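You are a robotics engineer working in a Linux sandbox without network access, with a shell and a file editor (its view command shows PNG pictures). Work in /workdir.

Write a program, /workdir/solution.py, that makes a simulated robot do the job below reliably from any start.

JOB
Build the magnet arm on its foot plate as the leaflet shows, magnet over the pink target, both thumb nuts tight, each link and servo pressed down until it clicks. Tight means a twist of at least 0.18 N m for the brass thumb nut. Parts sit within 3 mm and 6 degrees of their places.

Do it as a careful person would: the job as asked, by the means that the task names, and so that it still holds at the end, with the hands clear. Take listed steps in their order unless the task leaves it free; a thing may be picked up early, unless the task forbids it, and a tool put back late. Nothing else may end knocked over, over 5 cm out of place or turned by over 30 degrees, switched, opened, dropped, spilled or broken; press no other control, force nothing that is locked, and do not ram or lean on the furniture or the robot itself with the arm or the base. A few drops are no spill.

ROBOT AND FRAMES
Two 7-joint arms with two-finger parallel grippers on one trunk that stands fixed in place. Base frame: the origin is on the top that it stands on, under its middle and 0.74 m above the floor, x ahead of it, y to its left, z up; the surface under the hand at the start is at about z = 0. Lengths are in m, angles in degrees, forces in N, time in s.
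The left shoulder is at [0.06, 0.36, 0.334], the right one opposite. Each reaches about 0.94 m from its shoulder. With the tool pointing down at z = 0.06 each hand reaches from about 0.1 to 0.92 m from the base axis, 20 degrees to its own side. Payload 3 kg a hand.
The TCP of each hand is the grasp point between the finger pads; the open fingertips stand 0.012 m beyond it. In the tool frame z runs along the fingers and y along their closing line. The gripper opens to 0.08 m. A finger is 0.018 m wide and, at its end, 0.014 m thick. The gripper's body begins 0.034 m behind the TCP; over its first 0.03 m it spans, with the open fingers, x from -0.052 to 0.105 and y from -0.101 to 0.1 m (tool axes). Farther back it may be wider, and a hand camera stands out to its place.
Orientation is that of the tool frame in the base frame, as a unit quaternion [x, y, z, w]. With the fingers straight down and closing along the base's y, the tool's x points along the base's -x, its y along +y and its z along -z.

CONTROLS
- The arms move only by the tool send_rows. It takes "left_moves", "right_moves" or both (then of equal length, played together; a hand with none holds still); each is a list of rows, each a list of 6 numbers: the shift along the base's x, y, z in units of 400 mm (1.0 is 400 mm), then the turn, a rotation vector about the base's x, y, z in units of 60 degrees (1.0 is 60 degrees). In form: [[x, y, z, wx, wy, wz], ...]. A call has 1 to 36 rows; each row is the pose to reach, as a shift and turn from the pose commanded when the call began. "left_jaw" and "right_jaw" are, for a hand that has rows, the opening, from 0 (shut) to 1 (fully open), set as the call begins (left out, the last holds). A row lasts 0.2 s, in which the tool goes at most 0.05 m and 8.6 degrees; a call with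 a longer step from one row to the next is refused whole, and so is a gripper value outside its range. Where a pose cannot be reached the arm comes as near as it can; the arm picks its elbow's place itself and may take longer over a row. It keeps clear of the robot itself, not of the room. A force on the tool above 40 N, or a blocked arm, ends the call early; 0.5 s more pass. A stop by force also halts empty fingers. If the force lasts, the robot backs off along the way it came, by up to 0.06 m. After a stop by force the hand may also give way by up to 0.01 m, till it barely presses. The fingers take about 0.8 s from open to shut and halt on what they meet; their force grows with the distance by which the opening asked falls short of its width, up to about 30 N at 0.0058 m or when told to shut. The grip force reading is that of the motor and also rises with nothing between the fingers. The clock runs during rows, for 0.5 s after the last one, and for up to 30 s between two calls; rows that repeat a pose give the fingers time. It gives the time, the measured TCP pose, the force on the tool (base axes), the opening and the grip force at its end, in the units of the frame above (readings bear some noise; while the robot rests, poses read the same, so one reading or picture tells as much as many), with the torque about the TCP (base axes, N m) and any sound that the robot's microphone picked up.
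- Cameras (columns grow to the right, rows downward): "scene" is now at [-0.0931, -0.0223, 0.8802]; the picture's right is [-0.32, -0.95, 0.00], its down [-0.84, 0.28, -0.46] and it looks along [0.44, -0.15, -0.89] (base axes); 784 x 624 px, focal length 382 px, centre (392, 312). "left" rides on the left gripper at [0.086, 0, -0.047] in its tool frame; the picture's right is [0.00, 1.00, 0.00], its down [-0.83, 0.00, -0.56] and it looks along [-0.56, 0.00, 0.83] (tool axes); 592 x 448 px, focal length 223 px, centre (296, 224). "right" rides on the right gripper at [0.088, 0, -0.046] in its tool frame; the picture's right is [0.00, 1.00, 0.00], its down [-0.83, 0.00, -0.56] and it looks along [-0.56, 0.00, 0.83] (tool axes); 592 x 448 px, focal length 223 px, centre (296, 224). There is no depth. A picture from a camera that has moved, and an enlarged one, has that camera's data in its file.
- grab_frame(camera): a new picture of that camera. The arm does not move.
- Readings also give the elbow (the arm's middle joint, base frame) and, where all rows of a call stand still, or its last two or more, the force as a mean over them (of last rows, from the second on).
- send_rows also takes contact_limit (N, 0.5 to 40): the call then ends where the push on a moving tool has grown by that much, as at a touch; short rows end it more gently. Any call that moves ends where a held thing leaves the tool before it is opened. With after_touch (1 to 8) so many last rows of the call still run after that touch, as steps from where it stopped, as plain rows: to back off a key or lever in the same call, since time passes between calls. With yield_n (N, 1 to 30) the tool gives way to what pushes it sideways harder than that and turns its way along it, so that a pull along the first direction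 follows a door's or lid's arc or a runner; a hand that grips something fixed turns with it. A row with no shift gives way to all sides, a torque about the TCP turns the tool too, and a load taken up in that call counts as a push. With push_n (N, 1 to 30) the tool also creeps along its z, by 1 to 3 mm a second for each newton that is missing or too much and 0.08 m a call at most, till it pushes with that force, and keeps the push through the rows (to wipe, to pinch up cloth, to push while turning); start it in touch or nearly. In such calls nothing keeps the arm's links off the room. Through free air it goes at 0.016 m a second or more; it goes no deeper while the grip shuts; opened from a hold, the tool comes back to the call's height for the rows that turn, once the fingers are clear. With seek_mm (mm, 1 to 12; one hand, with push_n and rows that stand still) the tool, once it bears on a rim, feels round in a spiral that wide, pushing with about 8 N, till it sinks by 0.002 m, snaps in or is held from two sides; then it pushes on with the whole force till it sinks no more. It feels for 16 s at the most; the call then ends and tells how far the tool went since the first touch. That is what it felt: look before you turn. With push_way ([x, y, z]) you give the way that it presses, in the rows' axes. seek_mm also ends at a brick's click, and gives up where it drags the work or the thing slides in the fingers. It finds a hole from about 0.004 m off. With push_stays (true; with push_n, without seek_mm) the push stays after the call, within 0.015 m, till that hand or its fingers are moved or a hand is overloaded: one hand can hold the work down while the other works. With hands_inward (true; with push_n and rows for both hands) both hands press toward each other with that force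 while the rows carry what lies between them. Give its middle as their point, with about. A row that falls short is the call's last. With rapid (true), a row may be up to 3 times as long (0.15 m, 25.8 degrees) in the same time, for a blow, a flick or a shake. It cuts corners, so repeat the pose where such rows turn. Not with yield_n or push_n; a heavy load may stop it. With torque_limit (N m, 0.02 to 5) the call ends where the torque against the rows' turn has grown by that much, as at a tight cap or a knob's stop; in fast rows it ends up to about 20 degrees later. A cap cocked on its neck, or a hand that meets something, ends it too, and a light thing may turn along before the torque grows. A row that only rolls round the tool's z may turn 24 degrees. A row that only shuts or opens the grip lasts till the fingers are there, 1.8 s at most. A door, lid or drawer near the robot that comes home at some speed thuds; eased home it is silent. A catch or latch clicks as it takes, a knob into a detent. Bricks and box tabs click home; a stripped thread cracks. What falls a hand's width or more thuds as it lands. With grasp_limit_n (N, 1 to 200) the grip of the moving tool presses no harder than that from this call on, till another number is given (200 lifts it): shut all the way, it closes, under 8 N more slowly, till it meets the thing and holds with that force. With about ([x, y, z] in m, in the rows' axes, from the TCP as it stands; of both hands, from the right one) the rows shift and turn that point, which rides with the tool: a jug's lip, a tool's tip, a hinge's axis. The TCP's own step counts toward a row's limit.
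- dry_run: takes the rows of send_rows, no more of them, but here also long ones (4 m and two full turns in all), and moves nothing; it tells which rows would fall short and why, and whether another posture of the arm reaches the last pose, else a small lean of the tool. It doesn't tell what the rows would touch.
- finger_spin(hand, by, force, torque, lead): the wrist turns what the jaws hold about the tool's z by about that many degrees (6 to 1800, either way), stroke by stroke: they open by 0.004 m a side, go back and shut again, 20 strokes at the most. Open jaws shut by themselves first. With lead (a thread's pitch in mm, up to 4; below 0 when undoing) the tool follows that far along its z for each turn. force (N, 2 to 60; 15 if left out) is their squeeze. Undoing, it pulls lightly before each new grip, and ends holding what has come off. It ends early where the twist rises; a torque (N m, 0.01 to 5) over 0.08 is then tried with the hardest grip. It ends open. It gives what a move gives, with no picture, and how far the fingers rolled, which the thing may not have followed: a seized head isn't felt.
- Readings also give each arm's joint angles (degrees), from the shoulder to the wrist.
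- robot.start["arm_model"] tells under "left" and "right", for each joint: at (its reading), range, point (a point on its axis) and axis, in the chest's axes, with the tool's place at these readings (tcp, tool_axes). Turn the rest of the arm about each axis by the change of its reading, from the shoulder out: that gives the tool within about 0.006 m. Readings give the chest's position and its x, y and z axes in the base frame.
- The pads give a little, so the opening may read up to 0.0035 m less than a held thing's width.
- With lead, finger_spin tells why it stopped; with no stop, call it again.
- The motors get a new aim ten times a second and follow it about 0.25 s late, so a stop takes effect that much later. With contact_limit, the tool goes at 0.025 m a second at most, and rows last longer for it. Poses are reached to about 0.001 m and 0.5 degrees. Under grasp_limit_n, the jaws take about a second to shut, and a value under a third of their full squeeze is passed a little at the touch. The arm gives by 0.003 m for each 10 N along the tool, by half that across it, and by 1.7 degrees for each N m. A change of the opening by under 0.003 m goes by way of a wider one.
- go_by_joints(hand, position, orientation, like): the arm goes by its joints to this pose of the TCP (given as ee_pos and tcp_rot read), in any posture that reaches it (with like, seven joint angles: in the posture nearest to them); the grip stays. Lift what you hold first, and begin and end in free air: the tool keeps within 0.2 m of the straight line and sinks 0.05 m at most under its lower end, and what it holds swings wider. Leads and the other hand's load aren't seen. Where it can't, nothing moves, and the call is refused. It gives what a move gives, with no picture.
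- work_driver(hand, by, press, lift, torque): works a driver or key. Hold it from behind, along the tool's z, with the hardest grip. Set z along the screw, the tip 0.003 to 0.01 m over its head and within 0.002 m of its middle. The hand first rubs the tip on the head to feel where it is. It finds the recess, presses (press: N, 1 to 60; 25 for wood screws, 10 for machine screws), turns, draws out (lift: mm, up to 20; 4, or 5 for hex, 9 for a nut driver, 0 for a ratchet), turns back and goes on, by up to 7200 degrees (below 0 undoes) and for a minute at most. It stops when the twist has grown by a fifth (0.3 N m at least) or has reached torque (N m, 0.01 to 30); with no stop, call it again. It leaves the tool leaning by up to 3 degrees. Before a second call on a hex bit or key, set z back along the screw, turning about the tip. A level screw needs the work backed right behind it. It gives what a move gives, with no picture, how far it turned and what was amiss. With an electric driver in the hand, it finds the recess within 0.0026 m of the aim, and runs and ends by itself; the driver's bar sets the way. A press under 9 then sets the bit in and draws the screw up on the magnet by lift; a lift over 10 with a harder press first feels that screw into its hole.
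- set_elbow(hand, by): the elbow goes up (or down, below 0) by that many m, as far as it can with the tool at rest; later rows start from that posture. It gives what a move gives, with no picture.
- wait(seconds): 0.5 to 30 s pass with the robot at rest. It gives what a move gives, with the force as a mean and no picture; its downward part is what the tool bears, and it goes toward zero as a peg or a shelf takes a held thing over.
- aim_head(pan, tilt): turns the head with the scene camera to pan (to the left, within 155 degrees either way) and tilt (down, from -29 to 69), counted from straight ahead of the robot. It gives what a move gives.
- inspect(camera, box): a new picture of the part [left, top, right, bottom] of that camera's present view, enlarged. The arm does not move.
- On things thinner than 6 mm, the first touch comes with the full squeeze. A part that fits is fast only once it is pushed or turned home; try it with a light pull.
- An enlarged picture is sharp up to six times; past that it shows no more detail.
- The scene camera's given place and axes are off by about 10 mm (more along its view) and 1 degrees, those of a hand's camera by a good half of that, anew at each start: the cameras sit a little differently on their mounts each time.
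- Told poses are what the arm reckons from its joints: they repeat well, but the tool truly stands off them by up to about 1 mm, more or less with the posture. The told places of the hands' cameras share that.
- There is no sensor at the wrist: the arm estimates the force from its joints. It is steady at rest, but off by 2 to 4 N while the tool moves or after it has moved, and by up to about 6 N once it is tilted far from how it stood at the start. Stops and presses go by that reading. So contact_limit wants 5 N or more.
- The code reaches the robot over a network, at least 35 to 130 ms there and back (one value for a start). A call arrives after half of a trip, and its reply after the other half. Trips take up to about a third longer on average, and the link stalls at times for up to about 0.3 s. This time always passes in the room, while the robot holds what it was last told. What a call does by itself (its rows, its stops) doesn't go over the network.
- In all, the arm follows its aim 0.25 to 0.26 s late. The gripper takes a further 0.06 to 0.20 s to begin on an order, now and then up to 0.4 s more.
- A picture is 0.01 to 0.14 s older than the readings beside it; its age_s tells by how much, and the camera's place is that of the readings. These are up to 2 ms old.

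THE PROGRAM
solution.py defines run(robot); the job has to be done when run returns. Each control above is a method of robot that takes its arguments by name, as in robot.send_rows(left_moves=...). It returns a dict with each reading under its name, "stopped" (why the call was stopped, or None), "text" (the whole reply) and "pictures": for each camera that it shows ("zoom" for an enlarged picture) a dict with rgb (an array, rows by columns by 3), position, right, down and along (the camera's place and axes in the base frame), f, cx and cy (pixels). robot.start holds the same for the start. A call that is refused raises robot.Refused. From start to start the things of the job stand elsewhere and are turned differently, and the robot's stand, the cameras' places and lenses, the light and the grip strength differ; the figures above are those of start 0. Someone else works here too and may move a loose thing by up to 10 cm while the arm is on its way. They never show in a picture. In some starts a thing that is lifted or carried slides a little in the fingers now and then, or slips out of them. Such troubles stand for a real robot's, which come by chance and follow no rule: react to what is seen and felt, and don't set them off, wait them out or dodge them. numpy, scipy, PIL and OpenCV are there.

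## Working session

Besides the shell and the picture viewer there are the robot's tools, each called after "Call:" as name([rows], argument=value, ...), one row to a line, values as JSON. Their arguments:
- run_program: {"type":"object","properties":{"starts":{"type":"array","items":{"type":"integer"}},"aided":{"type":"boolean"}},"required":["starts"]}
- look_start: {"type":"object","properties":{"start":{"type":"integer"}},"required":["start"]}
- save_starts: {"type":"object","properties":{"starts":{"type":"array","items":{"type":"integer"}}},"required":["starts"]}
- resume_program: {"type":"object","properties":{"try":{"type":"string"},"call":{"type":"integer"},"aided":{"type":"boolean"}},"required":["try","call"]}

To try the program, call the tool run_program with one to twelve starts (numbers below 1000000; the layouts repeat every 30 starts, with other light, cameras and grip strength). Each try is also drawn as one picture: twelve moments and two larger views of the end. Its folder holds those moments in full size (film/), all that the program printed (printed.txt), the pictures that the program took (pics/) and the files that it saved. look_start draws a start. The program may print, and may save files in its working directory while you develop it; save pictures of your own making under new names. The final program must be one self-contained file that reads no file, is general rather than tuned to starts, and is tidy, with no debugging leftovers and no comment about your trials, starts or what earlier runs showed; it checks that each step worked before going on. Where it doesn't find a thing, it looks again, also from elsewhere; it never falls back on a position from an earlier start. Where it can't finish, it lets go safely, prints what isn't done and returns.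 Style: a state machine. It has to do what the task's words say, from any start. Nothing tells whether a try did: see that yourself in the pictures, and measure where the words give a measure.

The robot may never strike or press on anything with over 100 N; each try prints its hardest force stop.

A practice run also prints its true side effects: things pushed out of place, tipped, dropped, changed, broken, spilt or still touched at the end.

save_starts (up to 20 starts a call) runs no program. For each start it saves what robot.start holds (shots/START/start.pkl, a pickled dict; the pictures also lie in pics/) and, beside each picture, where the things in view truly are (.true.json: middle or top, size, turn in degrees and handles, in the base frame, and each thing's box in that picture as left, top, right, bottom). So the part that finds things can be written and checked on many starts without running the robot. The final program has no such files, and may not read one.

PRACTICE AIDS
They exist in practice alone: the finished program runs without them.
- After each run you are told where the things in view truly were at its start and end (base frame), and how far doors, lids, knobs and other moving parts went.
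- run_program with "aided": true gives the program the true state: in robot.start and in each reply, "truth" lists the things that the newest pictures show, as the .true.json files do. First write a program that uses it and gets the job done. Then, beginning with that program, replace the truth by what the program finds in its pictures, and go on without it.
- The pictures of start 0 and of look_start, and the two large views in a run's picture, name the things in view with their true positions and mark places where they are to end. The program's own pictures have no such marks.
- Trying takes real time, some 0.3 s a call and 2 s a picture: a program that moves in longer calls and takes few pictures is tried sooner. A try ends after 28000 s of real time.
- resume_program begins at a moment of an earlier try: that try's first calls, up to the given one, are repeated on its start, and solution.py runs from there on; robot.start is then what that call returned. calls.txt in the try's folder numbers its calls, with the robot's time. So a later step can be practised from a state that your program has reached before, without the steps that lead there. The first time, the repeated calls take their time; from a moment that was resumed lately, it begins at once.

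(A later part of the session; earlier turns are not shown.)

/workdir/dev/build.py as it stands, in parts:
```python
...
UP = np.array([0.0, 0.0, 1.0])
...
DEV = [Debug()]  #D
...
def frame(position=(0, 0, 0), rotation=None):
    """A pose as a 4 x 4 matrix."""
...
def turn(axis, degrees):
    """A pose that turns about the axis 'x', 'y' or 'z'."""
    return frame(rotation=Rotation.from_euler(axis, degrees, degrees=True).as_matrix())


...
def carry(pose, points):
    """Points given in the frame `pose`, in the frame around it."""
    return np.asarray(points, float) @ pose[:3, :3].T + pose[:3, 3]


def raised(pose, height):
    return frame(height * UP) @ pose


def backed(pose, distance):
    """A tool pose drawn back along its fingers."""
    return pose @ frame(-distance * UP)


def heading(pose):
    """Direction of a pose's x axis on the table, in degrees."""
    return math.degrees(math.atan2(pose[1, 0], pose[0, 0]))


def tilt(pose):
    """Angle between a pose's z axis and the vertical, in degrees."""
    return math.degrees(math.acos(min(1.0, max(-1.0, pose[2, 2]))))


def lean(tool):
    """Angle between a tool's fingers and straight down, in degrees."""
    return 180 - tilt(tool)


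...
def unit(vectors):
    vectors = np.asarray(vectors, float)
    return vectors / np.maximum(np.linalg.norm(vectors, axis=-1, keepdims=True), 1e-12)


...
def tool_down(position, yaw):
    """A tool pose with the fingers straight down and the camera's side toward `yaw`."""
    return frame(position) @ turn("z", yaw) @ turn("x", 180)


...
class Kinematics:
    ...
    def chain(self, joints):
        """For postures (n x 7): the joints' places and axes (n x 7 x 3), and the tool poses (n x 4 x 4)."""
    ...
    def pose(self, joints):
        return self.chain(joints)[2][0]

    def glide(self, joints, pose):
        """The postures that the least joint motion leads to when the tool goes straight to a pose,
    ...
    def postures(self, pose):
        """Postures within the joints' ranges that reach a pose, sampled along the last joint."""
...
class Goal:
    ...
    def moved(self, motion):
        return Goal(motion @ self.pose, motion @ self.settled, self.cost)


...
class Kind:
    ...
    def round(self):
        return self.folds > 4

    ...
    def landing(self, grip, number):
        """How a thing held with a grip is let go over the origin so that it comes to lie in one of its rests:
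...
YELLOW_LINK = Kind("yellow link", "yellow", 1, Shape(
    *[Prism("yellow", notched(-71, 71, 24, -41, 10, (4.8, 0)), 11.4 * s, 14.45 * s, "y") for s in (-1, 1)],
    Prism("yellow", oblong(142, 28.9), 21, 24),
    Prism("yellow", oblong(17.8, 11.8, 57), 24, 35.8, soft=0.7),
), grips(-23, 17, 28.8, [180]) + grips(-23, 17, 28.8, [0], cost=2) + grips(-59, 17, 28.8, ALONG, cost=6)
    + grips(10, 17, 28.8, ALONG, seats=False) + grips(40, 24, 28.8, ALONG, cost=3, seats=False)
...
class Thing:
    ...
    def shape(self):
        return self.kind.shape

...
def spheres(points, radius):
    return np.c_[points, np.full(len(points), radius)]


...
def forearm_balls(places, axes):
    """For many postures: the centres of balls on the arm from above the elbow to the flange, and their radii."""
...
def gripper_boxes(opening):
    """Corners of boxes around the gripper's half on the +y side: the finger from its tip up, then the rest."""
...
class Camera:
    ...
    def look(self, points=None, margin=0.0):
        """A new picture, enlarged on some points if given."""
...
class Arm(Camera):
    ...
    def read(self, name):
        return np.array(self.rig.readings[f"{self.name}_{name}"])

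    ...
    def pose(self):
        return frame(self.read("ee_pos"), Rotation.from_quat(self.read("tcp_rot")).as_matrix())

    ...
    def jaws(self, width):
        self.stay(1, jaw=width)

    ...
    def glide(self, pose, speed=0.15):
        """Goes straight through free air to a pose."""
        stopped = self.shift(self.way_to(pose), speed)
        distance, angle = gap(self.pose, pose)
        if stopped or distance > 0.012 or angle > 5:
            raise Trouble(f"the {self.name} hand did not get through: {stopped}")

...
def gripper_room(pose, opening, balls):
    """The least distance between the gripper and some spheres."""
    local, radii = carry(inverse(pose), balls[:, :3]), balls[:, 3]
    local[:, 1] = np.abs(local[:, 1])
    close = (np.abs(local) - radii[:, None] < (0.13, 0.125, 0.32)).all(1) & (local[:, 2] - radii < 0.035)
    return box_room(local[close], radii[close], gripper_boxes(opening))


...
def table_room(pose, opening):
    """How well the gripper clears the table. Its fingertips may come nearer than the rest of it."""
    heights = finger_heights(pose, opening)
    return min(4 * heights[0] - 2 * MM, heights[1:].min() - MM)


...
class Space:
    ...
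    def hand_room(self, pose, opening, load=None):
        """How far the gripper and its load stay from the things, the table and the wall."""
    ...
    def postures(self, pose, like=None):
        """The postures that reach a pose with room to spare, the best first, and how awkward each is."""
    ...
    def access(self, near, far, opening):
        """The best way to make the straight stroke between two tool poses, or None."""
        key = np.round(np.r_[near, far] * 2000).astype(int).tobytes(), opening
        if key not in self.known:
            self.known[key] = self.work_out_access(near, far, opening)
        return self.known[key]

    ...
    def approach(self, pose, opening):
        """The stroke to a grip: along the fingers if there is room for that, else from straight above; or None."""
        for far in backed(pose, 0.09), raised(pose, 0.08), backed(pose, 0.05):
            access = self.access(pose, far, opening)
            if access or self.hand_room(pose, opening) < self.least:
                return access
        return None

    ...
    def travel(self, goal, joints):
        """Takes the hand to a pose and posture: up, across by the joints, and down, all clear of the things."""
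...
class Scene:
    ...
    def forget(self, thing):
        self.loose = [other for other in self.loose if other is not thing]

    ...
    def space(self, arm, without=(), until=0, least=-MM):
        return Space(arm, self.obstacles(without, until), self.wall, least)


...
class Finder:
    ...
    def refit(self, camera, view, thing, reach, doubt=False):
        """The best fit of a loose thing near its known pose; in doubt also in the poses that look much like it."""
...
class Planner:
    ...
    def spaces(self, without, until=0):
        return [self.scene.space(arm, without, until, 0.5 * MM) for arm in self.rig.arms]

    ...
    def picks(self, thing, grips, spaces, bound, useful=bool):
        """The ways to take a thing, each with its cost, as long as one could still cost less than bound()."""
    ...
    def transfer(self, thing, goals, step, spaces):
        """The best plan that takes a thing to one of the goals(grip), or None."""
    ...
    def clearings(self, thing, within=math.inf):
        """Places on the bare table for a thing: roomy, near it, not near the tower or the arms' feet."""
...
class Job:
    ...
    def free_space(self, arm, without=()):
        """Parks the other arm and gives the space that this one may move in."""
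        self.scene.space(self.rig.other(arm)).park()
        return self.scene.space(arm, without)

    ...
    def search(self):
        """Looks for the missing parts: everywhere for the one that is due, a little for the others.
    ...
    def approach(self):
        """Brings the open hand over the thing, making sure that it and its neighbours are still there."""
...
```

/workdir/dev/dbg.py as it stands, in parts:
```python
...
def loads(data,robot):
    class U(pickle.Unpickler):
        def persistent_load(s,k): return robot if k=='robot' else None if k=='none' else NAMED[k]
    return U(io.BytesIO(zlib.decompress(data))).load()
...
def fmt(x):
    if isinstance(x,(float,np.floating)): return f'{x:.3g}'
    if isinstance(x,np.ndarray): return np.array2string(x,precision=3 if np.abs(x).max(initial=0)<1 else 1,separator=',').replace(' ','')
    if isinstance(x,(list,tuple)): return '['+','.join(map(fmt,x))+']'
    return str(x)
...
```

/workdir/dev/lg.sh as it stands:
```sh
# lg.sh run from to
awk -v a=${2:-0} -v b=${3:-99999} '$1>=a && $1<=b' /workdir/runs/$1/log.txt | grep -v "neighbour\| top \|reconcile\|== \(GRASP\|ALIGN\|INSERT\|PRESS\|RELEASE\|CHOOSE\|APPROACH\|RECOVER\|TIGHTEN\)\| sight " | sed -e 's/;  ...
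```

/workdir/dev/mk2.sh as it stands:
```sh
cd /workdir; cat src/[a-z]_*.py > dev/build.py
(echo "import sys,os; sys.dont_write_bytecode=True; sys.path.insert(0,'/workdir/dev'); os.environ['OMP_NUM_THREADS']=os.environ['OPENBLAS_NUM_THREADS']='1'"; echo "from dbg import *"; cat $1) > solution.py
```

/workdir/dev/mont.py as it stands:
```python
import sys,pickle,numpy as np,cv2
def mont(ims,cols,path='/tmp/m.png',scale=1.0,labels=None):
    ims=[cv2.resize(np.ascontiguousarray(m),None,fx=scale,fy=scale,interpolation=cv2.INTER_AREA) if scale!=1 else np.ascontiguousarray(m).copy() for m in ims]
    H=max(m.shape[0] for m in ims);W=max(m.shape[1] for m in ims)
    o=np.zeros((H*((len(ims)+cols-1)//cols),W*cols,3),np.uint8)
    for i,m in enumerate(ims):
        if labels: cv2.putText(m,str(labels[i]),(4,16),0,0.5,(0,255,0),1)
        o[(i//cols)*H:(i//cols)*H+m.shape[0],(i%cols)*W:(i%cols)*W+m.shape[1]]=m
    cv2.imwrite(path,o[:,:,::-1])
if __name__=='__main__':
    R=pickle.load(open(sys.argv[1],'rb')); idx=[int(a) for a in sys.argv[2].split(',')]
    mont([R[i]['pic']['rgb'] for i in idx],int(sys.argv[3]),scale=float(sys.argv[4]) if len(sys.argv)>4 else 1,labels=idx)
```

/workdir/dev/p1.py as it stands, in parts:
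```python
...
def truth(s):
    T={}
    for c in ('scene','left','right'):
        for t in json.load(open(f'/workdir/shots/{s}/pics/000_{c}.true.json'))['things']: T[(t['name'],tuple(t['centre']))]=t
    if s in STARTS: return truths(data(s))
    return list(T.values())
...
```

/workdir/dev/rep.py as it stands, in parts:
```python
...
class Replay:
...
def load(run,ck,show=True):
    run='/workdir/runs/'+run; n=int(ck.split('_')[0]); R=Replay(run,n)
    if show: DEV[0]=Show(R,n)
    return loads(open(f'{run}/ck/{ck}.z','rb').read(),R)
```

View /workdir/runs/026_start63/film.png

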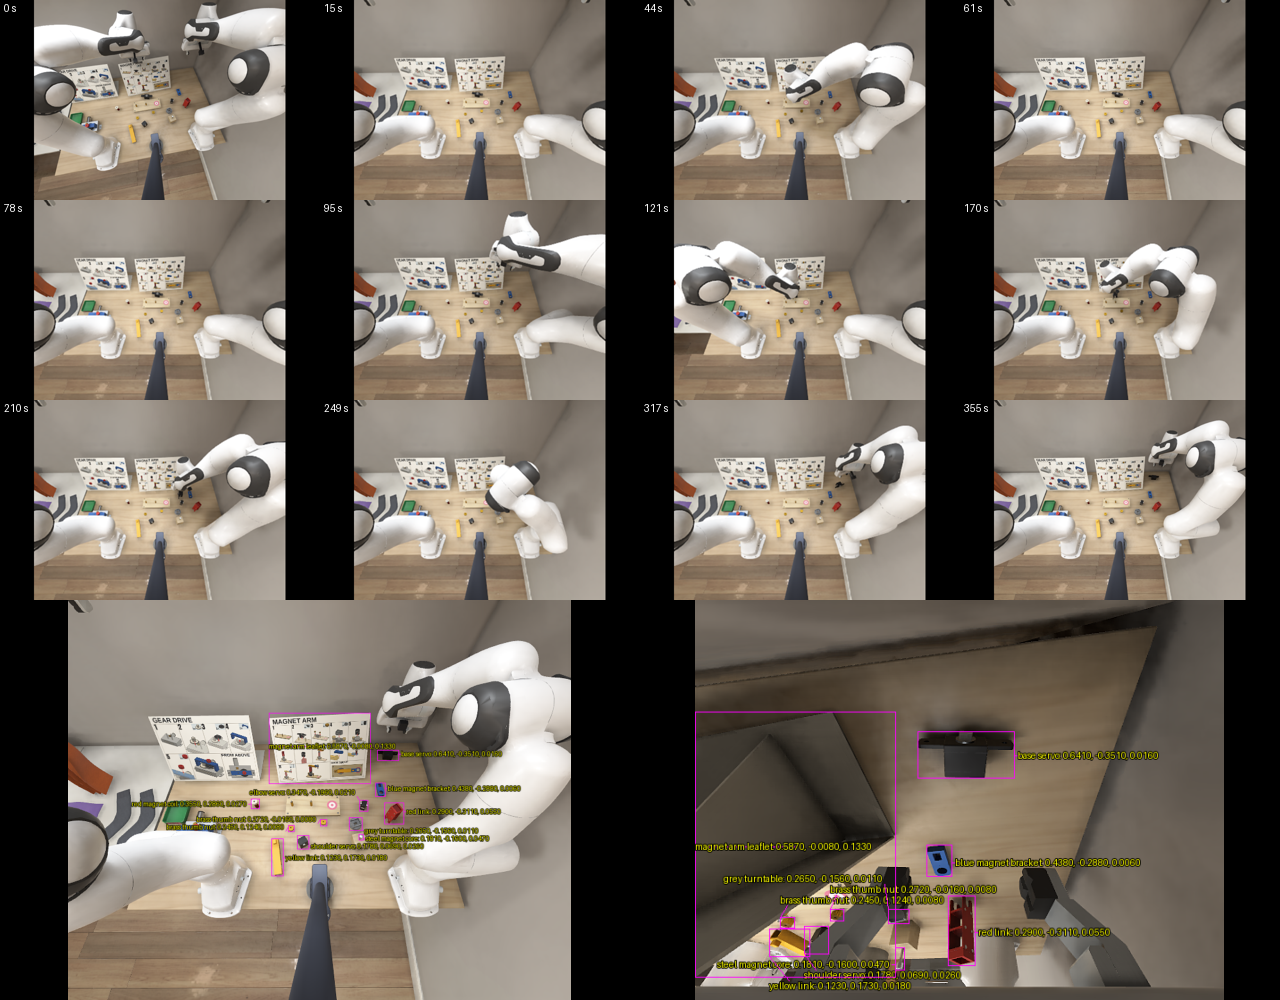

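```bash
cd /workdir/dev; export OMP_NUM_THREADS=1 OPENBLAS_NUM_THREADS=1; cat > /tmp/a.py <<'E'
from rep import *
R=Replay('/workdir/runs/026_start63',0)
j=load('026_start63','202_CHOOSE',False)
for n in (203,204,205,208,209):
    r=R.rec[n][3]; j.rig.readings=r; a=j.rig.arms[1]
    P=a.pose; b=gripper_boxes(a.width)
    c=np.array([[bb[i,0],s*bb[k,1],bb[l,2]] for bb in b for i in (0,1) for k in (0,1) for l in (0,1) for s in (1,-1)])
    w=carry(P,c); pl,ax,_=a.kinematics.chain(a.joints); pts,rad=forearm_balls(pl,ax)
    print(n,R.rec[n][1],fmt(P[:3,3]),'F',r['right_ft_force'],'hand max x',w[:,0].max().round(3),'min y',w[:,1].min().round(3),'arm max x',(pts[0,:,0]+rad).max().round(3),'min y',(pts[0,:,1]-rad).min().round(3))
E
python -B /tmp/a.py 2>&1 || (cp /tmp/a.py ./_a.py; python -B _a.py); ls ../shots | head -30
```

```text
Traceback (most recent call last):
  File "/tmp/a.py", line 1, in <module>
    from rep import *
ModuleNotFoundError: No module named 'rep'
203 send_rows [0.631,-0.349,0.07] F [0.4, 0.6, -1.6] hand max x 0.74 min y -0.454 arm max x 0.692 min y -0.482
204 go_by_joints [0.637,-0.348,0.077] F [-0.2, -0.3, -0.1] hand max x 0.75 min y -0.454 arm max x 0.702 min y -0.483
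205 send_rows [0.637,-0.348,0.077] F [-1.5, -0.4, 0.4] hand max x 0.75 min y -0.454 arm max x 0.702 min y -0.483
208 send_rows [0.637,-0.348,0.187] F [0.1, -0.4, -0.1] hand max x 0.75 min y -0.454 arm max x 0.702 min y -0.484
209 go_by_joints [0.638,-0.348,0.183] F [-0.7, -0.3, -1.2] hand max x 0.748 min y -0.454 arm max x 0.7 min y -0.484
0
1
10
11
12
13
14
15
16
17
18
19
2
3
4
5
6
7
8
9
```

```bash
cd /workdir/dev; sh lg.sh 026_start68 440 9999 220 | head -60; grep " top " ../runs/026_start68/log.txt | tail -8 | cut -c1-250; ls ../runs/026_start68/ov | tail -12
```

```text
440 661s fit right red link 0.81 n1288 x4.3 tilt 0.3 err [-0.253,0.252,0.311] yaw -0.0 moved [0.2,0.2,1.3,1.2,-5.3,-0.6]
440 661s PLAN elbow servo left grip 0 lean 0>0 tilt 0>0>0 cost 3.8 short 0.0 caution 1.0 from [0.311,-0.199] to [0.354,0.03,0.185]
447 673s fit left elbow servo 0.68 n407 x6.1 tilt 0.8 err [-1.,1.4,-0.5] yaw 0.3
450 675s fit left elbow servo 0.71 n395 x7.2 tilt 2.0 err [-1.1,0.9,0.1] yaw 0.4
452 678s down off [-0.109,0.049,-0.128] 0.2deg F [-0.2,0.1,0.9] T [-0.11,-0.2,0.06] w 40.6
453 679s shut off [-0.109,0.049,-0.128] 0.2deg F [-0.2,0.5,0.3] T [-0.1,-0.1,0.16] w 29.8 0.03
457 684s fit left elbow servo 0.73 n248 x4.1 tilt 2.3 err [-2.4,1.1,0.] yaw -0.1 truetilt 2 moved [-1.1,-0.3,-1.,-3.9,-40.9,-0.7]
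457 684s fit left red link 0.73 n398 x2.0 tilt 0.5 err [-1.7,0.4,0.2] yaw -0.2 moved [-0.,-0.3,0.5,7.8,-1.6,-2.7]
461 687s fit left elbow servo 0.60 n251 x6.4 tilt 0.2 err [-1.9,0.4,0.] yaw 0.4 moved [0.4,0.1,0.5,1.,-3.3,-10.7]
464 691s over off [0.1,0.1,14.8] rot [0.218,-0.066,-0.038] F [1.5,-1.4,-0.7] T [0.1,0.12,-0.06] w 29.8
465 692s mouth off [-0.5,-0.1,5.9] rot [0.104,0.05,-0.035] F [0.5,-0.2,-0.4] T [-0.07,0.2,0.09] w 29.8
466 694s send_rows {contact_limit: 6} row 3 (left hand): TOUCH heard: snap
466 694s slide off [-1.2,-0.4,0.8] rot [-0.125,0.051,-0.035] F [-0.6,-0.7,-1.4] T [-0.01,0.15,0.03] w 29.8
469 697s fit left elbow servo 0.68 n337 x6.9 tilt 0.4 err [-2.3,0.6,0.4] yaw 0.2 moved [-0.2,-0.9,0.5,1.9,-6.3,-11.5]
469 697s PLAN yellow link left grip 3 lean 30>30 tilt 0>0>0 cost 18.7 short 0.0 caution 1.0 from [0.257,-0.052] to [0.354,-0.011,0.206]
475 706s fit left yellow link 0.87 n959 x2.5 tilt 0.3 err [-0.919,0.486,0.697] yaw 0.2
478 708s fit left yellow link 0.83 n1038 x2.7 tilt 0.3 err [-1.2,0.3,0.8] yaw 0.3
480 711s down off [0.009,0.14,0.298] 0.3deg F [3.4,-0.9,-2.3] T [0.16,0.24,0.19] w 39.4
481 712s shut off [0.009,0.14,0.398] 0.2deg F [3.2,-0.9,-1.6] T [0.14,0.27,0.11] w 28.5 0.0288
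484 718s DROP hover yellow link [0.389,-0.032,0.285]
485 719s send_rows {left_jaw: 0.50625} None heard: thud
486 721s TROUBLE the yellow link slipped out of the left hand
489 725s == SEARCH 
491 725s fit left yellow link 0.35 n1232 x2.8 tilt 4.4 err [-131.6,-35.1,237.6] yaw 13.5 truetilt 128 seat 1
492 725s TROUBLE no hand can bring the yellow link to its seat
492 725s == SEARCH 
492 725s TROUBLE no hand can bring the yellow link to its seat
492 725s == SEARCH 
492 725s TROUBLE no hand can bring the yellow link to its seat
492 725s == SEARCH 
492 725s TROUBLE no hand can bring the yellow link to its seat
492 725s == SEARCH 
492 725s TROUBLE no hand can bring the yellow link to its seat
492 725s == SEARCH 
492 725s TROUBLE no hand can bring the yellow link to its seat
48 65s  fit scene steel magnet core score 0.08 n333 px/mm 2.4 at [0.051,0.252,0.025] 60.4 tilt 0.6  top 0.425 paint 0.253 spill 0 guesses 12
50 65s  fit scene red link score 0.79 n1532 px/mm 2.1 at [0.389,-0.204,0.055] 7.0 tilt 0.2 err [-0.17,-0.808,-0.232] yaw -0.0 top 0.94 paint 0.928 spill 0 guesses 14
51 65s  fit scene elbow servo score 0.65 n581 px/mm 2.1 at [0.311,-0.199,0.021] 179.7 tilt 0.3 err [0.36,-0.182,-0.311] yaw -0.3 top 0.629 paint 0.557 spill 0 guesses 11
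52 65s  fit scene steel magnet core score 0.07 n338 px/mm 2.4 at [0.051,-0.251,0.025] 24.3 tilt 0.2  top 0.461 paint 0.247 spill 0 guesses 12
53 65s  fit scene steel magnet core score 0.61 n405 px/mm 2.2 at [0.213,-0.3,0.026] 63.6 tilt 0.4  top 0.232 paint 0.0519 spill 0 guesses 12
90 132s  fit left base servo score 0.64 n1086 px/mm 4.5 at [0.249,-0.016,0.048] 58.5 tilt 0.5 err [-0.594,0.586,0.064] yaw -0.5 top 0.859 paint 0.714 spill 0.00706 guesses 20
367 531s  fit left red link score 0.66 n1541 px/mm 3.1 at [0.462,0.007,0.019] 176.3 tilt 89.3 err [-1.2,1.2,0.5] yaw -78.7 truetilt 90 top 0.792 paint 0.886 spill 0 guesses 4
492 725s  fit left yellow link score 0.82 n1532 px/mm 2.6 at [0.489,0.03,0.015] -102.8 tilt 127.3 err [-1.3,0.8,0.5] yaw 0.2 truetilt 128 top 0.934 paint 0.918 spill 0 guesses 45
0434_2_red.jpg
0440_3_red.jpg
0447_6_elbow.jpg
0450_7_elbow.jpg
0457_8_elbow.jpg
0457_9_red.jpg
0461_0_elbow.jpg
0469_1_elbow.jpg
0475_4_yellow.jpg
0478_5_yellow.jpg
0491_6_yellow.jpg
0492_7_yellow.jpg
```

View /workdir/runs/026_start68/film.png

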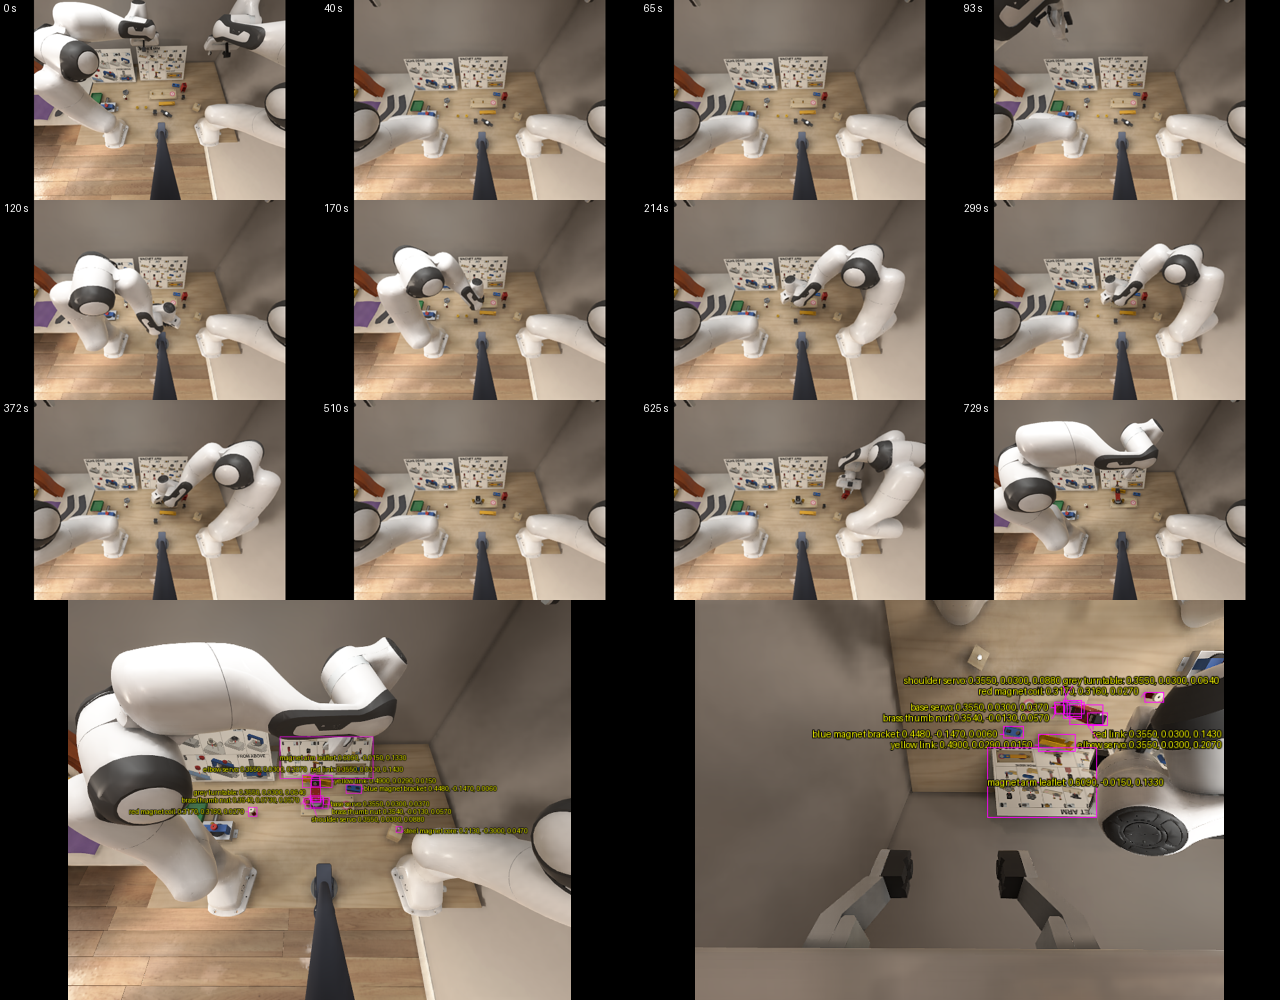

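```bash
cd /workdir/dev; for r in 61 67; do echo "## $r"; grep -n "DROP\|TROUBLE" ../runs/026_start$r/log.txt | cut -c1-120 | head -8; n=$(grep DROP ../runs/026_start$r/log.txt | tail -1 | cut -d' ' -f1); awk -v a=$n '$1>=a' ../runs/026_start$r/log.txt | grep " fit " | cut -c1-230 | head -20; done
```

```text
## 61
75:111 163s TROUBLE the base servo slipped out of the right hand
106:146 208s DROP swing brass thumb nut [0.384,-0.174,0.062]
107:148 211s TROUBLE the brass thumb nut slipped out of the left hand
160:256 384s TROUBLE the fingers did not close well on the brass thumb nut
167:267 402s TROUBLE no hand can bring the brass thumb nut to its seat
171:267 402s TROUBLE no hand can bring the brass thumb nut to its seat
175:267 402s TROUBLE no hand can bring the brass thumb nut to its seat
179:267 402s TROUBLE no hand can bring the brass thumb nut to its seat
153 215s  fit left brass thumb nut score 0.38 n212 px/mm 6.1 at [0.384,-0.173,0.009] 0.0 tilt 0.5 err [-0.959,-0.723,0.971] yaw 8.0 top 0.958 paint 0.591 spill 0 guesses 21
154 215s  fit left brass thumb nut score 0.00 n0 px/mm 4.3 at [0.55,-0.182,0.008] 0.0 tilt 0.0 err [164.7,-9.9,0.] yaw 8.0 top 0.93 paint 0.65 spill 0.26 guesses 9
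158 223s  fit scene brass thumb nut score 0.68 n216 px/mm 2.0 at [0.385,-0.173,0.008] -0.0 tilt 0.1 err [0.2,-1.1,-0.1] yaw 8.0 top 0.978 paint 0.859 spill 0 guesses 25
162 232s  fit left brass thumb nut score 0.75 n98 px/mm 1.3 at [0.199,-0.093,0.008] -0.0 tilt 0.1 err [-3.4,-0.5,0.1] yaw -5.0 neighbour 1
162 232s  fit left brass thumb nut score 0.78 n108 px/mm 1.4 at [0.383,-0.174,0.008] -0.0 tilt 0.1 err [-1.6,-1.5,-0.1] yaw 8.0 neighbour 1
163 232s  fit left brass thumb nut score 0.81 n325 px/mm 7.7 at [0.384,-0.173,0.008] -0.0 tilt 0.3 err [-1.5,-1.1,0.5] yaw 8.0
166 238s  fit left brass thumb nut score 0.81 n321 px/mm 10.4 at [0.383,-0.173,0.009] -0.0 tilt 0.2 err [-1.6,-1.3,0.7] yaw 8.0
173 248s  fit left brass thumb nut score 0.74 n239 px/mm 4.9 at [0.353,0.074,0.117] 29.9 tilt 0.2 err [-1.4,-0.6,0.6] yaw 12.9 moved [1.5,-1.,0.1,1.,1.7,0.]
173 248s  fit left foot plate score 0.83 n1042 px/mm 2.0 at [0.353,-0.021,0.029] -89.8 tilt 0.1  moved [0.7,-0.8,-0.1,-0.6,-1.4,1.8]
177 252s  fit left brass thumb nut score 0.78 n238 px/mm 10.9 at [0.353,0.072,0.075] 30.3 tilt 0.2 err [-1.2,-1.,0.8] yaw 12.3 moved [-0.1,0.2,0.1,0.9,-1.5,-0.]
246 359s  fit left brass thumb nut score 0.83 n323 px/mm 9.5 at [0.353,0.073,0.057] 30.2 tilt 0.2 err [-0.877,-0.489,0.272] yaw 13.2 moved [0.4,0.3,0.4,1.4,2.7,-0.]
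249 374s  fit left red link score 0.72 n334 px/mm 1.2 at [0.184,-0.035,0.055] 22.5 tilt 0.2 err [-0.796,-0.238,-0.286] yaw -0.5 neighbour 1
249 374s  fit left grey turntable score 0.65 n179 px/mm 0.8 at [0.233,0.046,0.009] 137.5 tilt 0.2 err [-0.5,2.9,-1.7] yaw 0.5 neighbour 1
249 374s  fit left brass thumb nut score 0.63 n108 px/mm 1.4 at [0.201,-0.093,0.008] 0.0 tilt 0.1 err [-1.1,0.1,-0.] yaw -5.0 neighbour 1
250 374s  fit left brass thumb nut score 0.74 n327 px/mm 8.1 at [0.201,-0.093,0.008] -0.0 tilt 0.1 err [-1.1,-0.4,0.5] yaw -5.0
253 378s  fit left brass thumb nut score 0.79 n335 px/mm 11.4 at [0.201,-0.094,0.009] -0.0 tilt 0.1 err [-1.2,-0.7,0.8] yaw -5.0
262 390s  fit left brass thumb nut score 0.13 n235 px/mm 5.9 at [0.358,-0.008,0.046] -89.9 tilt 6.2 err [4.,-81.3,-10.7] yaw 13.1 seat 1
263 390s  fit left brass thumb nut score 0.44 n216 px/mm 7.3 at [0.123,-0.092,0.01] 0.0 tilt 0.8 err [-0.2,-1.3,1.9] yaw -8.0 top 0.98 paint 0.871 spill 0 guesses 24
267 402s  fit scene brass thumb nut score 0.69 n184 px/mm 2.3 at [0.128,-0.093,-0.005] 0.0 tilt 15.1 err [4.8,-2.4,-13.4] yaw -8.0 top 0.905 paint 0.831 spill 0 guesses 26
## 67
77:114 165s DROP climb brass thumb nut [0.248,0.197,0.033]
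78:116 168s TROUBLE the brass thumb nut slipped out of the right hand
122:211 317s TROUBLE no hand can bring the brass thumb nut to its seat
126:211 317s TROUBLE no hand can bring the brass thumb nut to its seat
130:211 317s TROUBLE no hand can bring the brass thumb nut to its seat
134:211 317s TROUBLE no hand can bring the brass thumb nut to its seat
138:211 317s TROUBLE no hand can bring the brass thumb nut to its seat
142:211 317s TROUBLE no hand can bring the brass thumb nut to its seat
121 172s  fit right brass thumb nut score 0.18 n337 px/mm 7.3 at [0.351,0.072,0.061] -90.1 tilt 1.7 err [103.,-124.3,53.4] yaw -2.1 seat 1
122 172s  fit right brass thumb nut score 0.41 n218 px/mm 6.4 at [0.248,0.197,0.009] 0.0 tilt 0.5 err [-0.4,0.7,1.4] yaw -2.0 top 0.936 paint 0.776 spill 0 guesses 25
126 183s  fit scene brass thumb nut score 0.48 n225 px/mm 2.4 at [0.262,0.206,-0.017] -147.3 tilt 26.0 err [13.6,9.7,-25.1] yaw 0.7 top 0.98 paint 0.791 spill 0 guesses 23
131 193s  fit left shoulder servo score 0.72 n141 px/mm 0.8 at [0.123,0.032,0.025] 24.8 tilt 0.1 err [-3.8,1.3,-0.8] yaw 1.8 neighbour 1
131 193s  fit left grey turntable score 0.61 n253 px/mm 1.0 at [0.22,0.078,0.009] 45.3 tilt 0.5 err [-2.8,2.2,-2.] yaw 1.3 neighbour 1
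131 193s  fit left brass thumb nut score 0.64 n109 px/mm 1.3 at [0.313,-0.186,0.007] 0.0 tilt 0.3 err [-1.,-0.3,-1.2] yaw 3.0 neighbour 1
132 193s  fit left brass thumb nut score 0.77 n332 px/mm 7.7 at [0.314,-0.187,0.008] 0.0 tilt 0.1 err [-0.346,-0.636,-0.196] yaw 3.0
135 198s  fit left brass thumb nut score 0.83 n332 px/mm 10.3 at [0.313,-0.187,0.008] 0.0 tilt 0.2 err [-0.524,-0.539,0.155] yaw 3.0
142 210s  fit left brass thumb nut score 0.70 n239 px/mm 4.7 at [0.353,0.074,0.117] 89.6 tilt 0.9 err [-0.5,-1.1,-0.1] yaw 2.6 truetilt 1 moved [0.7,-0.5,0.5,9.,9.,-0.]
142 210s  fit left foot plate score 0.74 n1021 px/mm 2.0 at [0.354,-0.021,0.028] -89.9 tilt 0.2  moved [1.4,-0.2,-0.7,-3.3,-1.3,3.9]
146 214s  fit left brass thumb nut score 0.81 n238 px/mm 10.8 at [0.354,0.072,0.075] 90.2 tilt 0.3 err [0.1,-1.2,1.2] yaw 3.2 truetilt 1 moved [-0.3,0.4,-0.8,2.,-1.7,-0.]
211 317s  fit left brass thumb nut score 0.81 n328 px/mm 9.4 at [0.354,0.072,0.057] 90.1 tilt 0.3 err [0.106,-0.677,-0.076] yaw -4.9 moved [0.2,-0.8,0.7,6.,-0.5,0.]
```

```bash
cd /workdir/dev; grep -n "DROP\|TROUBLE\|PLAN" ../runs/026_start64/log.txt | cut -c1-170 | head -50
```

```text
42:66 105s PLAN base servo left grip 0 lean 0>0 tilt 0>0>0 cost 2.5 short 0.0 caution 1.0 from [0.202,-0.054] to [0.355,0.03,0.013]
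68:98 154s PLAN brass thumb nut right grip 0 lean -0>0 tilt 0>0>0 cost 2.4 short 0.0 caution 1.0 from [0.283,0.097] to [0.355,0.073,0.049]
79:115 182s DROP hover brass thumb nut [0.355,0.073,0.117]
80:117 184s TROUBLE the brass thumb nut slipped out of the right hand
85:122 189s PLAN MOVE brass thumb nut left grip 7 lean -0>0 tilt 0>0>0 cost 2.3 short 0.0 caution 1.0 from [0.355,0.074] to [0.38,0.25,0.]
98:137 222s TROUBLE the brass thumb nut slipped out of the left hand
103:142 226s PLAN MOVE brass thumb nut left grip 7 lean 0>0 tilt 0>0>0 cost 4.2 short 0.0 caution 1.0 from [0.355,0.074] to [0.38,0.25,0.]
116:153 250s TROUBLE the brass thumb nut slipped out of the left hand
121:158 254s PLAN MOVE brass thumb nut right grip 7 lean 0>0 tilt 0>0>0 cost 4.8 short 0.0 caution 1.0 from [0.355,0.074] to [0.38,0.25,0.]
137:174 286s TROUBLE the brass thumb nut slipped out of the right hand
142:179 290s PLAN brass thumb nut left grip 7 lean 0>0 tilt 1>0>0 cost 5.8 short 0.0 caution 1.0 from [0.355,0.073] to [0.355,0.073,0.049]
169:237 390s PLAN brass thumb nut right grip 10 lean 0>0 tilt 0>0>0 cost 14.8 short 0.0 caution 1.0 from [0.301,0.337] to [0.355,-0.013,0.049]
179:254 423s DROP hover brass thumb nut [0.355,-0.014,0.117]
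180:256 425s TROUBLE the brass thumb nut slipped out of the right hand
206:337 554s PLAN MOVE red magnet coil right grip 7 lean -0>0 tilt 0>0>0 cost 1.0 short 0.0 caution 0.0 from [0.456,-0.07] to [0.54,-0.39,0.]
223:358 619s PLAN MOVE brass thumb nut left grip p662 lean 45>-25 tilt 90>20>0 cost 28.6 short 0.0 caution 0.0 from [0.536,-0.127] to [0.36,0.25,0.002]
226:368 663s TROUBLE the brass thumb nut is not where it was
264:531 934s TROUBLE the brass thumb nut is not to be found
317:706 1216s TROUBLE the brass thumb nut is not to be found
```

```bash
cd /workdir/dev; cat mc.py; export OMP_NUM_THREADS=1 OPENBLAS_NUM_THREADS=1; cat > _a.py <<'E'
from rep import *
for ck in ('112_CHOOSE','138_CHOOSE','167_CHOOSE'):
    j=load('026_start63',ck,False); P=j.planner
    t=[t for t in j.scene.loose if t.kind is BASE_SERVO][0]
    print(ck,fmt(t.middle),fmt(t.pose[:3,2]),fmt(t.pose[:3,0]))
    gs=[g for g in t.grips if t.kind.landing(g,0) and lean(t.pose@g.pose)<62 and table_room(t.pose@g.pose,g.opening)>0]
    print(len(gs),[(round(lean(t.pose@g.pose)),round(g.cost,1),round(tilt(t.kind.landing(g,0).pose)),round(lean(t.kind.landing(g,0).pose@g.pose))) for g in gs])
    sp=P.spaces([t]); pk=list(P.picks(t,gs,sp,lambda:1e9)); print([(s.arm.name,round(c)) for s,g,c in pk])
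    pl=P.clearings(t); print(fmt([p[:2] for p in pl]))
    print([ (lambda p:p and round(p.cost))(P.transfer(t,lambda g:[t.kind.landing(g,0).moved(frame(p)@turn('z',y)) for y in range(0,360,30)] if g in gs else [],None,sp)) for p in pl[:6]])
E
python -B _a.py
```

```text
from p1 import *
import copy
from dbg import fmt
def sample(seed):
    r=np.random.default_rng(seed); s=seed%20; j,R=world(s); sc=j.scene
    for _ in range(200):
        n=int(r.integers(1,12)); due=[t for t in sc.loose if t.kind is STEPS[n].kind]
        if due: break
    for m in range(1,n):
        d=[t for t in sc.loose if t.kind is STEPS[m].kind]
        if d: sc.forget(d[0])
        sc.built.append(Thing(STEPS[m].kind,sc.seat(m)))
    due=[t for t in sc.loose if t.kind is STEPS[n].kind]
    if not due: return None
    th=due[0]; k=th.kind; sc.forget(th); obs=np.r_[sc.obstacles(),MAST,j.rig.feet]; drop=(seed%2==0 and seed<1000) or k is CORE
    tree=cKDTree(obs[:,:3])
    for _ in range(300):
        if drop:
            p=th.middle+(sc.seat(n)[:3,3]-th.middle)*r.uniform(0,1)+r.normal(0,.05,3)
            up=r.uniform()<{CORE:0,COIL:.15,RED_LINK:.3}.get(k,.6); rest=k.rests[0] if up or k is CORE else k.rests[int(r.integers(1,len(k.rests)))]
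            if k is COIL and not up: rest=k.rests[1]
            if k is BRACKET and tilt(rest)>170: rest=k.rests[0]
            pose=frame(p*(1,1,0))@turn('z',r.uniform(0,360))@frame(-carry(rest,k.shape.middle)*(1,1,0))@rest
        elif seed==1041: pose=frame((.027,.139,0))@turn('z',r.uniform(0,360))
        else:
            pose=frame(turn('z',r.uniform(0,360))[:3,0]*r.uniform(.03,.1))@th.pose
        for floor in (0,.0121):
            P=raised(pose,floor); pts=carry(P,k.shape.cloud); loc=carry(inverse(sc.built[0].pose),carry(P,k.centre))
            on=abs(loc[1])<.045 and -.067<loc[0]<.167
            d,i=tree.query(pts); ok=(d-obs[i,3]>(-.0025 if floor else 0 if drop else .008)).all() and on==bool(floor) and (drop or not floor) and pts[:,0].min()>-.03 and pts[:,1].min()>sc.wall
            if ok: break
        if ok: break
    else: return None
    th=Thing(k,P).laid(); sc.loose.append(th)
    for o in due[1:]: sc.forget(o); sc.clutter=np.r_[sc.clutter,spheres(carry(o.pose,o.shape.cloud),.002)]
    return j,th,drop
def trial(seed):
    x=sample(seed)
    if not x: return None
    j,th,drop=x; sc=j.scene; k=th.kind; t0=time.process_time(); out=[]; head=f"{seed} {'drop' if drop else 'move'} {k.name} tilt {tilt(th.pose):.0f} at {fmt(th.middle)} ty {sc.built[0].pose[1,3]:.2f}"
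    j.planner.rescue=lambda:None; R=j.rig.robot; fails=0
    for _ in range(8):
        p=None; R.det=0
        try:
            j.choose(); p=j.plan; a,t,g=p.arm,p.thing,p.grip
            out.append(f"{'' if p.step else 'TUG' if g.loose else 'MOVE'}{t.kind.name[:4]}:{a.name[0]}{p.cost:.0f}"+(f'!{sc.caution}' if sc.caution<1 else '')+(f'^{p.short*1000:.0f}' if p.short else ''))
            j.free_space(a); pose,acc=j.pick_access(sc.space(a,[t])); a.jaws(g.opening); sc.space(a).travel(acc.far,acc.joints); a.glide(pose); out[-1]+='.'
            a.jaws(g.width); sc.forget(t)
            if g.loose: a.glide(p.goal@g.pose); p.retreat=unit(acc.far[:3,3]-pose[:3,3]); j.leave(p)
            else:
                a.load=Load(t.kind,inverse(g.pose),g.width); a.shift(lift_of(t.kind)*UP); sp=sc.space(a); sp.travel(*j.sight_line(sp,j.tool_at_goal())); a.glide(raised(j.tool_at_goal(),p.short)); j.let_go(Thing(t.kind,p.goal))
            if R.det: out[-1]+=f'~{R.det}'
            if p.step:
                sc.built.append(Thing(t.kind,p.goal)); j.park_both()
                return not fails,head+' '+' '.join(out)+f' {time.process_time()-t0:.0f}s'
            sc.loose.append(Thing(t.kind,p.settled).laid())
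        except Trouble as e:
            out.append(f'[{e}]'); fails+=1
            if not p or p.arm.load or fails>2: break
            j.planner.dislike(p)
    return False,head+' '+' '.join(out)+f' FAIL {time.process_time()-t0:.0f}s'
if __name__=='__main__':
    seeds=range(int(sys.argv[1]),int(sys.argv[2])) if len(sys.argv)==3 else [int(a) for a in sys.argv[1:]]
    with Pool(2) as p:
        res=[]
        for r in p.imap_unordered(trial,seeds):
            if r:
                res.append(r)
                if not r[0] or len(seeds)<30: print(r[1],flush=True)
    pickle.dump(res,open('/tmp/mc.pkl','wb'))
    for w in ('drop','move'): print(w,sum(r[0] for r in res if w in r[1]),'of',sum(1 for r in res if w in r[1]))
112_CHOOSE [0.442,-0.191,0.016] [0.109,0.994,-0.001] [0.994,-0.109,-0.006]
7 [(30, 5.3, 10, 50), (30, 8.5, 10, 50), (30, 10.5, 10, 50), (15, 2.0, 20, 55), (15, 4.0, 20, 55), (15, 8.5, 20, 55), (15, 10.5, 20, 55)]
[]
[[0.6,-0.37],[0.54,-0.39],[0.44,-0.41],[0.38,-0.41],[0.64,-0.41],[0.56,-0.33],[0.38,0.41],[0.64,-0.33],[0.16,-0.05],[0.5,-0.43],[0.64,-0.47],[0.32,-0.43]]
[None, None, None, None, None, None]
138_CHOOSE [0.44,-0.41,0.015] [-0.115,-0.993,-0.015] [-0.993,0.115,-0.001]
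7 [(31, 5.3, 10, 50), (31, 8.5, 10, 50), (31, 10.5, 10, 50), (16, 2.0, 20, 55), (16, 4.0, 20, 55), (16, 8.5, 20, 55), (16, 10.5, 20, 55)]
[]
[[0.6,-0.37],[0.54,-0.39],[0.38,-0.41],[0.64,-0.41],[0.56,-0.33],[0.5,-0.43],[0.64,-0.33],[0.32,-0.43],[0.64,-0.47],[0.58,-0.43],[0.48,-0.37],[0.38,0.41]]
[None, None, None, None, None, None]
167_CHOOSE [0.54,-0.39,0.016] [-0.917,-0.4,0.015] [-0.4,0.917,-0.002]
7 [(29, 5.3, 10, 50), (29, 8.5, 10, 50), (29, 10.5, 10, 50), (14, 2.0, 20, 55), (14, 4.0, 20, 55), (14, 8.5, 20, 55), (14, 10.5, 20, 55)]
[]
[[0.6,-0.37],[0.48,-0.41],[0.64,-0.41],[0.4,-0.41],[0.56,-0.33],[0.64,-0.33],[0.34,-0.41],[0.64,-0.47],[0.58,-0.43],[0.38,0.41],[0.68,-0.37],[0.16,-0.05]]
[None, None, None, None, None, None]
```

```bash
cd /workdir/dev; export OMP_NUM_THREADS=1 OPENBLAS_NUM_THREADS=1; cat > _a.py <<'E'
from rep import *
for ck in ('112_CHOOSE','138_CHOOSE','167_CHOOSE'):
    j=load('026_start63',ck,False); P=j.planner
    t=[t for t in j.scene.loose if t.kind is BASE_SERVO][0]
    print(ck,fmt(t.middle),fmt(t.pose[:3,2]),fmt(t.pose[:3,0]),j.scene.caution)
    gs=[g for g in t.grips if t.kind.landing(g,0) and lean(t.pose@g.pose)<62 and table_room(t.pose@g.pose,g.opening)>0]
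    sp=P.spaces([t])
    for g in gs:
        p=t.pose@g.pose
        print(fmt(p[:3,3]),fmt(p[:3,2]),fmt(p[:3,0]),g.width,[(round(s.hand_room(p,g.opening)*1000,1),round(s.hand_room(backed(p,.05),g.opening)*1000,1),len(s.kinematics.postures(p)),len(s.postures(p)[0]),bool(s.approach(p,g.opening))) for s in sp])
E
python -B _a.py
```

```text
112_CHOOSE [0.442,-0.191,0.016] [0.109,0.994,-0.001] [0.994,-0.109,-0.006] 0.0
[0.441,-0.2,0.025] [-0.06,-0.497,-0.866] [0.092,0.861,-0.501] 0.046 [(np.float64(-8.4), np.float64(0.8), 95, 64, False), (np.float64(-8.4), np.float64(0.8), 55, 30, False)]
[0.442,-0.192,0.031] [-0.06,-0.497,-0.866] [0.092,0.861,-0.501] 0.046 [(np.float64(-6.9), np.float64(4.2), 90, 63, False), (np.float64(-6.9), np.float64(4.2), 53, 28, False)]
[0.442,-0.197,0.034] [-0.06,-0.497,-0.866] [0.092,0.861,-0.501] 0.046 [(np.float64(-4.8), np.float64(6.7), 94, 64, False), (np.float64(-4.8), np.float64(6.7), 54, 28, False)]
[0.441,-0.199,0.02] [-0.034,-0.257,-0.966] [0.104,0.96,-0.259] 0.046 [(np.float64(-4.1), np.float64(8.7), 66, 60, False), (np.float64(-4.1), np.float64(8.7), 66, 45, False)]
[0.442,-0.198,0.024] [-0.034,-0.257,-0.966] [0.104,0.96,-0.259] 0.046 [(np.float64(-3.3), np.float64(9.2), 65, 59, False), (np.float64(-3.3), np.float64(9.2), 66, 45, False)]
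[0.442,-0.196,0.033] [-0.034,-0.257,-0.966] [0.104,0.96,-0.259] 0.046 [(np.float64(-3.3), np.float64(10.0), 67, 59, False), (np.float64(-3.3), np.float64(10.0), 67, 44, False)]
[0.441,-0.202,0.034] [-0.034,-0.257,-0.966] [0.104,0.96,-0.259] 0.046 [(np.float64(-1.6), np.float64(13.0), 68, 58, False), (np.float64(-1.6), np.float64(13.0), 66, 44, False)]
138_CHOOSE [0.44,-0.41,0.015] [-0.115,-0.993,-0.015] [-0.993,0.115,-0.001] 1.0
[0.441,-0.401,0.024] [0.06,0.509,-0.859] [-0.098,-0.853,-0.513] 0.046 [(np.float64(-16.2), np.float64(-41.6), 0, 0, False), (np.float64(-16.2), np.float64(-41.6), 141, 3, False)]
[0.44,-0.409,0.03] [0.06,0.509,-0.859] [-0.098,-0.853,-0.513] 0.046 [(np.float64(-24.2), np.float64(-49.6), 0, 0, False), (np.float64(-24.2), np.float64(-49.6), 118, 0, False)]
[0.44,-0.404,0.033] [0.06,0.509,-0.859] [-0.098,-0.853,-0.513] 0.046 [(np.float64(-19.0), np.float64(-44.5), 0, 0, False), (np.float64(-19.0), np.float64(-44.5), 128, 0, False)]
[0.441,-0.401,0.019] [0.033,0.271,-0.962] [-0.11,-0.956,-0.273] 0.046 [(np.float64(-13.2), np.float64(-11.1), 0, 0, False), (np.float64(-13.2), np.float64(-11.1), 163, 9, False)]
[0.441,-0.402,0.023] [0.033,0.271,-0.962] [-0.11,-0.956,-0.273] 0.046 [(np.float64(-13.8), np.float64(-12.2), 0, 0, False), (np.float64(-13.8), np.float64(-12.2), 158, 8, False)]
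[0.44,-0.405,0.032] [0.033,0.271,-0.962] [-0.11,-0.956,-0.273] 0.046 [(np.float64(-1.1), np.float64(-14.6), 0, 0, False), (np.float64(-1.1), np.float64(-14.6), 156, 9, False)]
[0.441,-0.399,0.033] [0.033,0.271,-0.962] [-0.11,-0.956,-0.273] 0.046 [(np.float64(-11.6), np.float64(-8.9), 0, 0, False), (np.float64(-11.6), np.float64(-8.9), 154, 10, False)]
167_CHOOSE [0.54,-0.39,0.016] [-0.917,-0.4,0.015] [-0.4,0.917,-0.002] 1.0
[0.548,-0.386,0.025] [0.447,0.193,-0.873] [-0.8,-0.35,-0.487] 0.046 [(np.float64(-11.7), np.float64(-21.4), 0, 0, False), (np.float64(-11.7), np.float64(-21.4), 304, 6, False)]
[0.541,-0.389,0.031] [0.447,0.193,-0.873] [-0.8,-0.35,-0.487] 0.046 [(np.float64(-14.8), np.float64(-24.5), 0, 0, False), (np.float64(-14.8), np.float64(-24.5), 305, 6, False)]
[0.546,-0.387,0.034] [0.447,0.193,-0.873] [-0.8,-0.35,-0.487] 0.046 [(np.float64(-12.7), np.float64(-22.4), 0, 0, False), (np.float64(-12.7), np.float64(-22.4), 311, 4, False)]
[0.548,-0.387,0.02] [0.225,0.096,-0.97] [-0.889,-0.388,-0.245] 0.046 [(np.float64(-3.9), np.float64(-8.7), 0, 0, False), (np.float64(-3.9), np.float64(-8.7), 188, 20, False)]
[0.547,-0.387,0.024] [0.225,0.096,-0.97] [-0.889,-0.388,-0.245] 0.046 [(np.float64(-4.3), np.float64(-9.1), 0, 0, False), (np.float64(-4.3), np.float64(-9.1), 189, 20, False)]
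[0.545,-0.388,0.032] [0.225,0.096,-0.97] [-0.889,-0.388,-0.245] 0.046 [(np.float64(-5.2), np.float64(-10.0), 0, 0, False), (np.float64(-5.2), np.float64(-10.0), 200, 23, False)]
[0.55,-0.385,0.034] [0.225,0.096,-0.97] [-0.889,-0.388,-0.245] 0.046 [(np.float64(-2.9), np.float64(-7.7), 0, 0, False), (np.float64(-2.9), np.float64(-7.7), 190, 25, False)]
```

```bash
cd /workdir/dev; cat > x4.py <<'E'
def run(robot):
    L=DEV[0]=Log(robot,492)
    j=loads(open('/workdir/runs/026_start68/ck/492_CHOOSE.z','rb').read(),robot); j.rig.readings=robot.start if 'clock' in robot.start else j.rig.readings
    sc=j.scene; sc.caution=1.0
    for a in j.rig.arms: a.trail=[]
    t=[t for t in sc.loose if t.kind is YELLOW_LINK][0]
    for shift in ((-0.04,0.06,0),(-0.02,0.1,0)):
        skin=carry(t.pose,t.shape.skin); c=carry(t.pose,t.kind.centre); opts=[]
        for sp in j.planner.spaces([t]):
            for yaw in range(0,360,30):
                for sw in (0,20,-20):
                    for d in (0,.02,.04):
                        pose=tool_down(c+d*unit(shift)+0.08*UP,yaw)@turn('y',sw); pose=frame(-(pose[:3,2]*.012)*(1,1,0))@pose
                        for _ in range(160):
                            if gripper_room(pose,0,spheres(skin,0))<.0005: break
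                            pose=raised(pose,-.0005)
                        else: continue
                        acc=sp.access(pose,raised(pose,.06),0)
                        if acc and sp.hand_room(frame(shift)@pose,0)>0: opts.append((acc.cost+abs(sw)/5+d*100,sp,pose,acc,sw,d))
        cost,sp,pose,acc,sw,d=min(opts,key=lambda o:o[0]); a=sp.arm; print(len(opts),cost,a.name,sw,d,fmt(pose[:3,3]))
        j.free_space(a); a.jaws(0); sc.space(a).travel(acc.far,acc.joints)
        f=j.finder.refit(a,a.look(t.corners,.02),t,.006); print('before',f.score,fmt(carry(f.pose,t.shape.middle)),heading(f.pose),tilt(f.pose))
        a.glide(raised(pose,.01),.05); print(a.shift(-.015*UP,.01,contact_limit=6)); L.pose('touch',a,pose)
        for k in range(3):
            print(a.shift(np.array(shift)/3,.025,contact_limit=12)); L.pose('drag',a,pose)
        a.shift(.09*UP,.05); v=a.look(); print([ (x['centre'],x['yaw'],x['tilt']) for x in (L.truth['things'] if isinstance(L.truth,dict) else L.truth) if x['name']=='yellow link'])
        sc.forget(t); j.search(); t=[t for t in sc.loose if t.kind is YELLOW_LINK][0]; print(fmt(t.middle),tilt(t.pose))
    print(open('log.txt').read()[-2500:])
E
sh mk2.sh dev/x4.py
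```

```text
(no output)
```

Call:
resume_program(try="026_start68", call=492, aided=true)

```text
refused: call: 1 to 491 in that try
```

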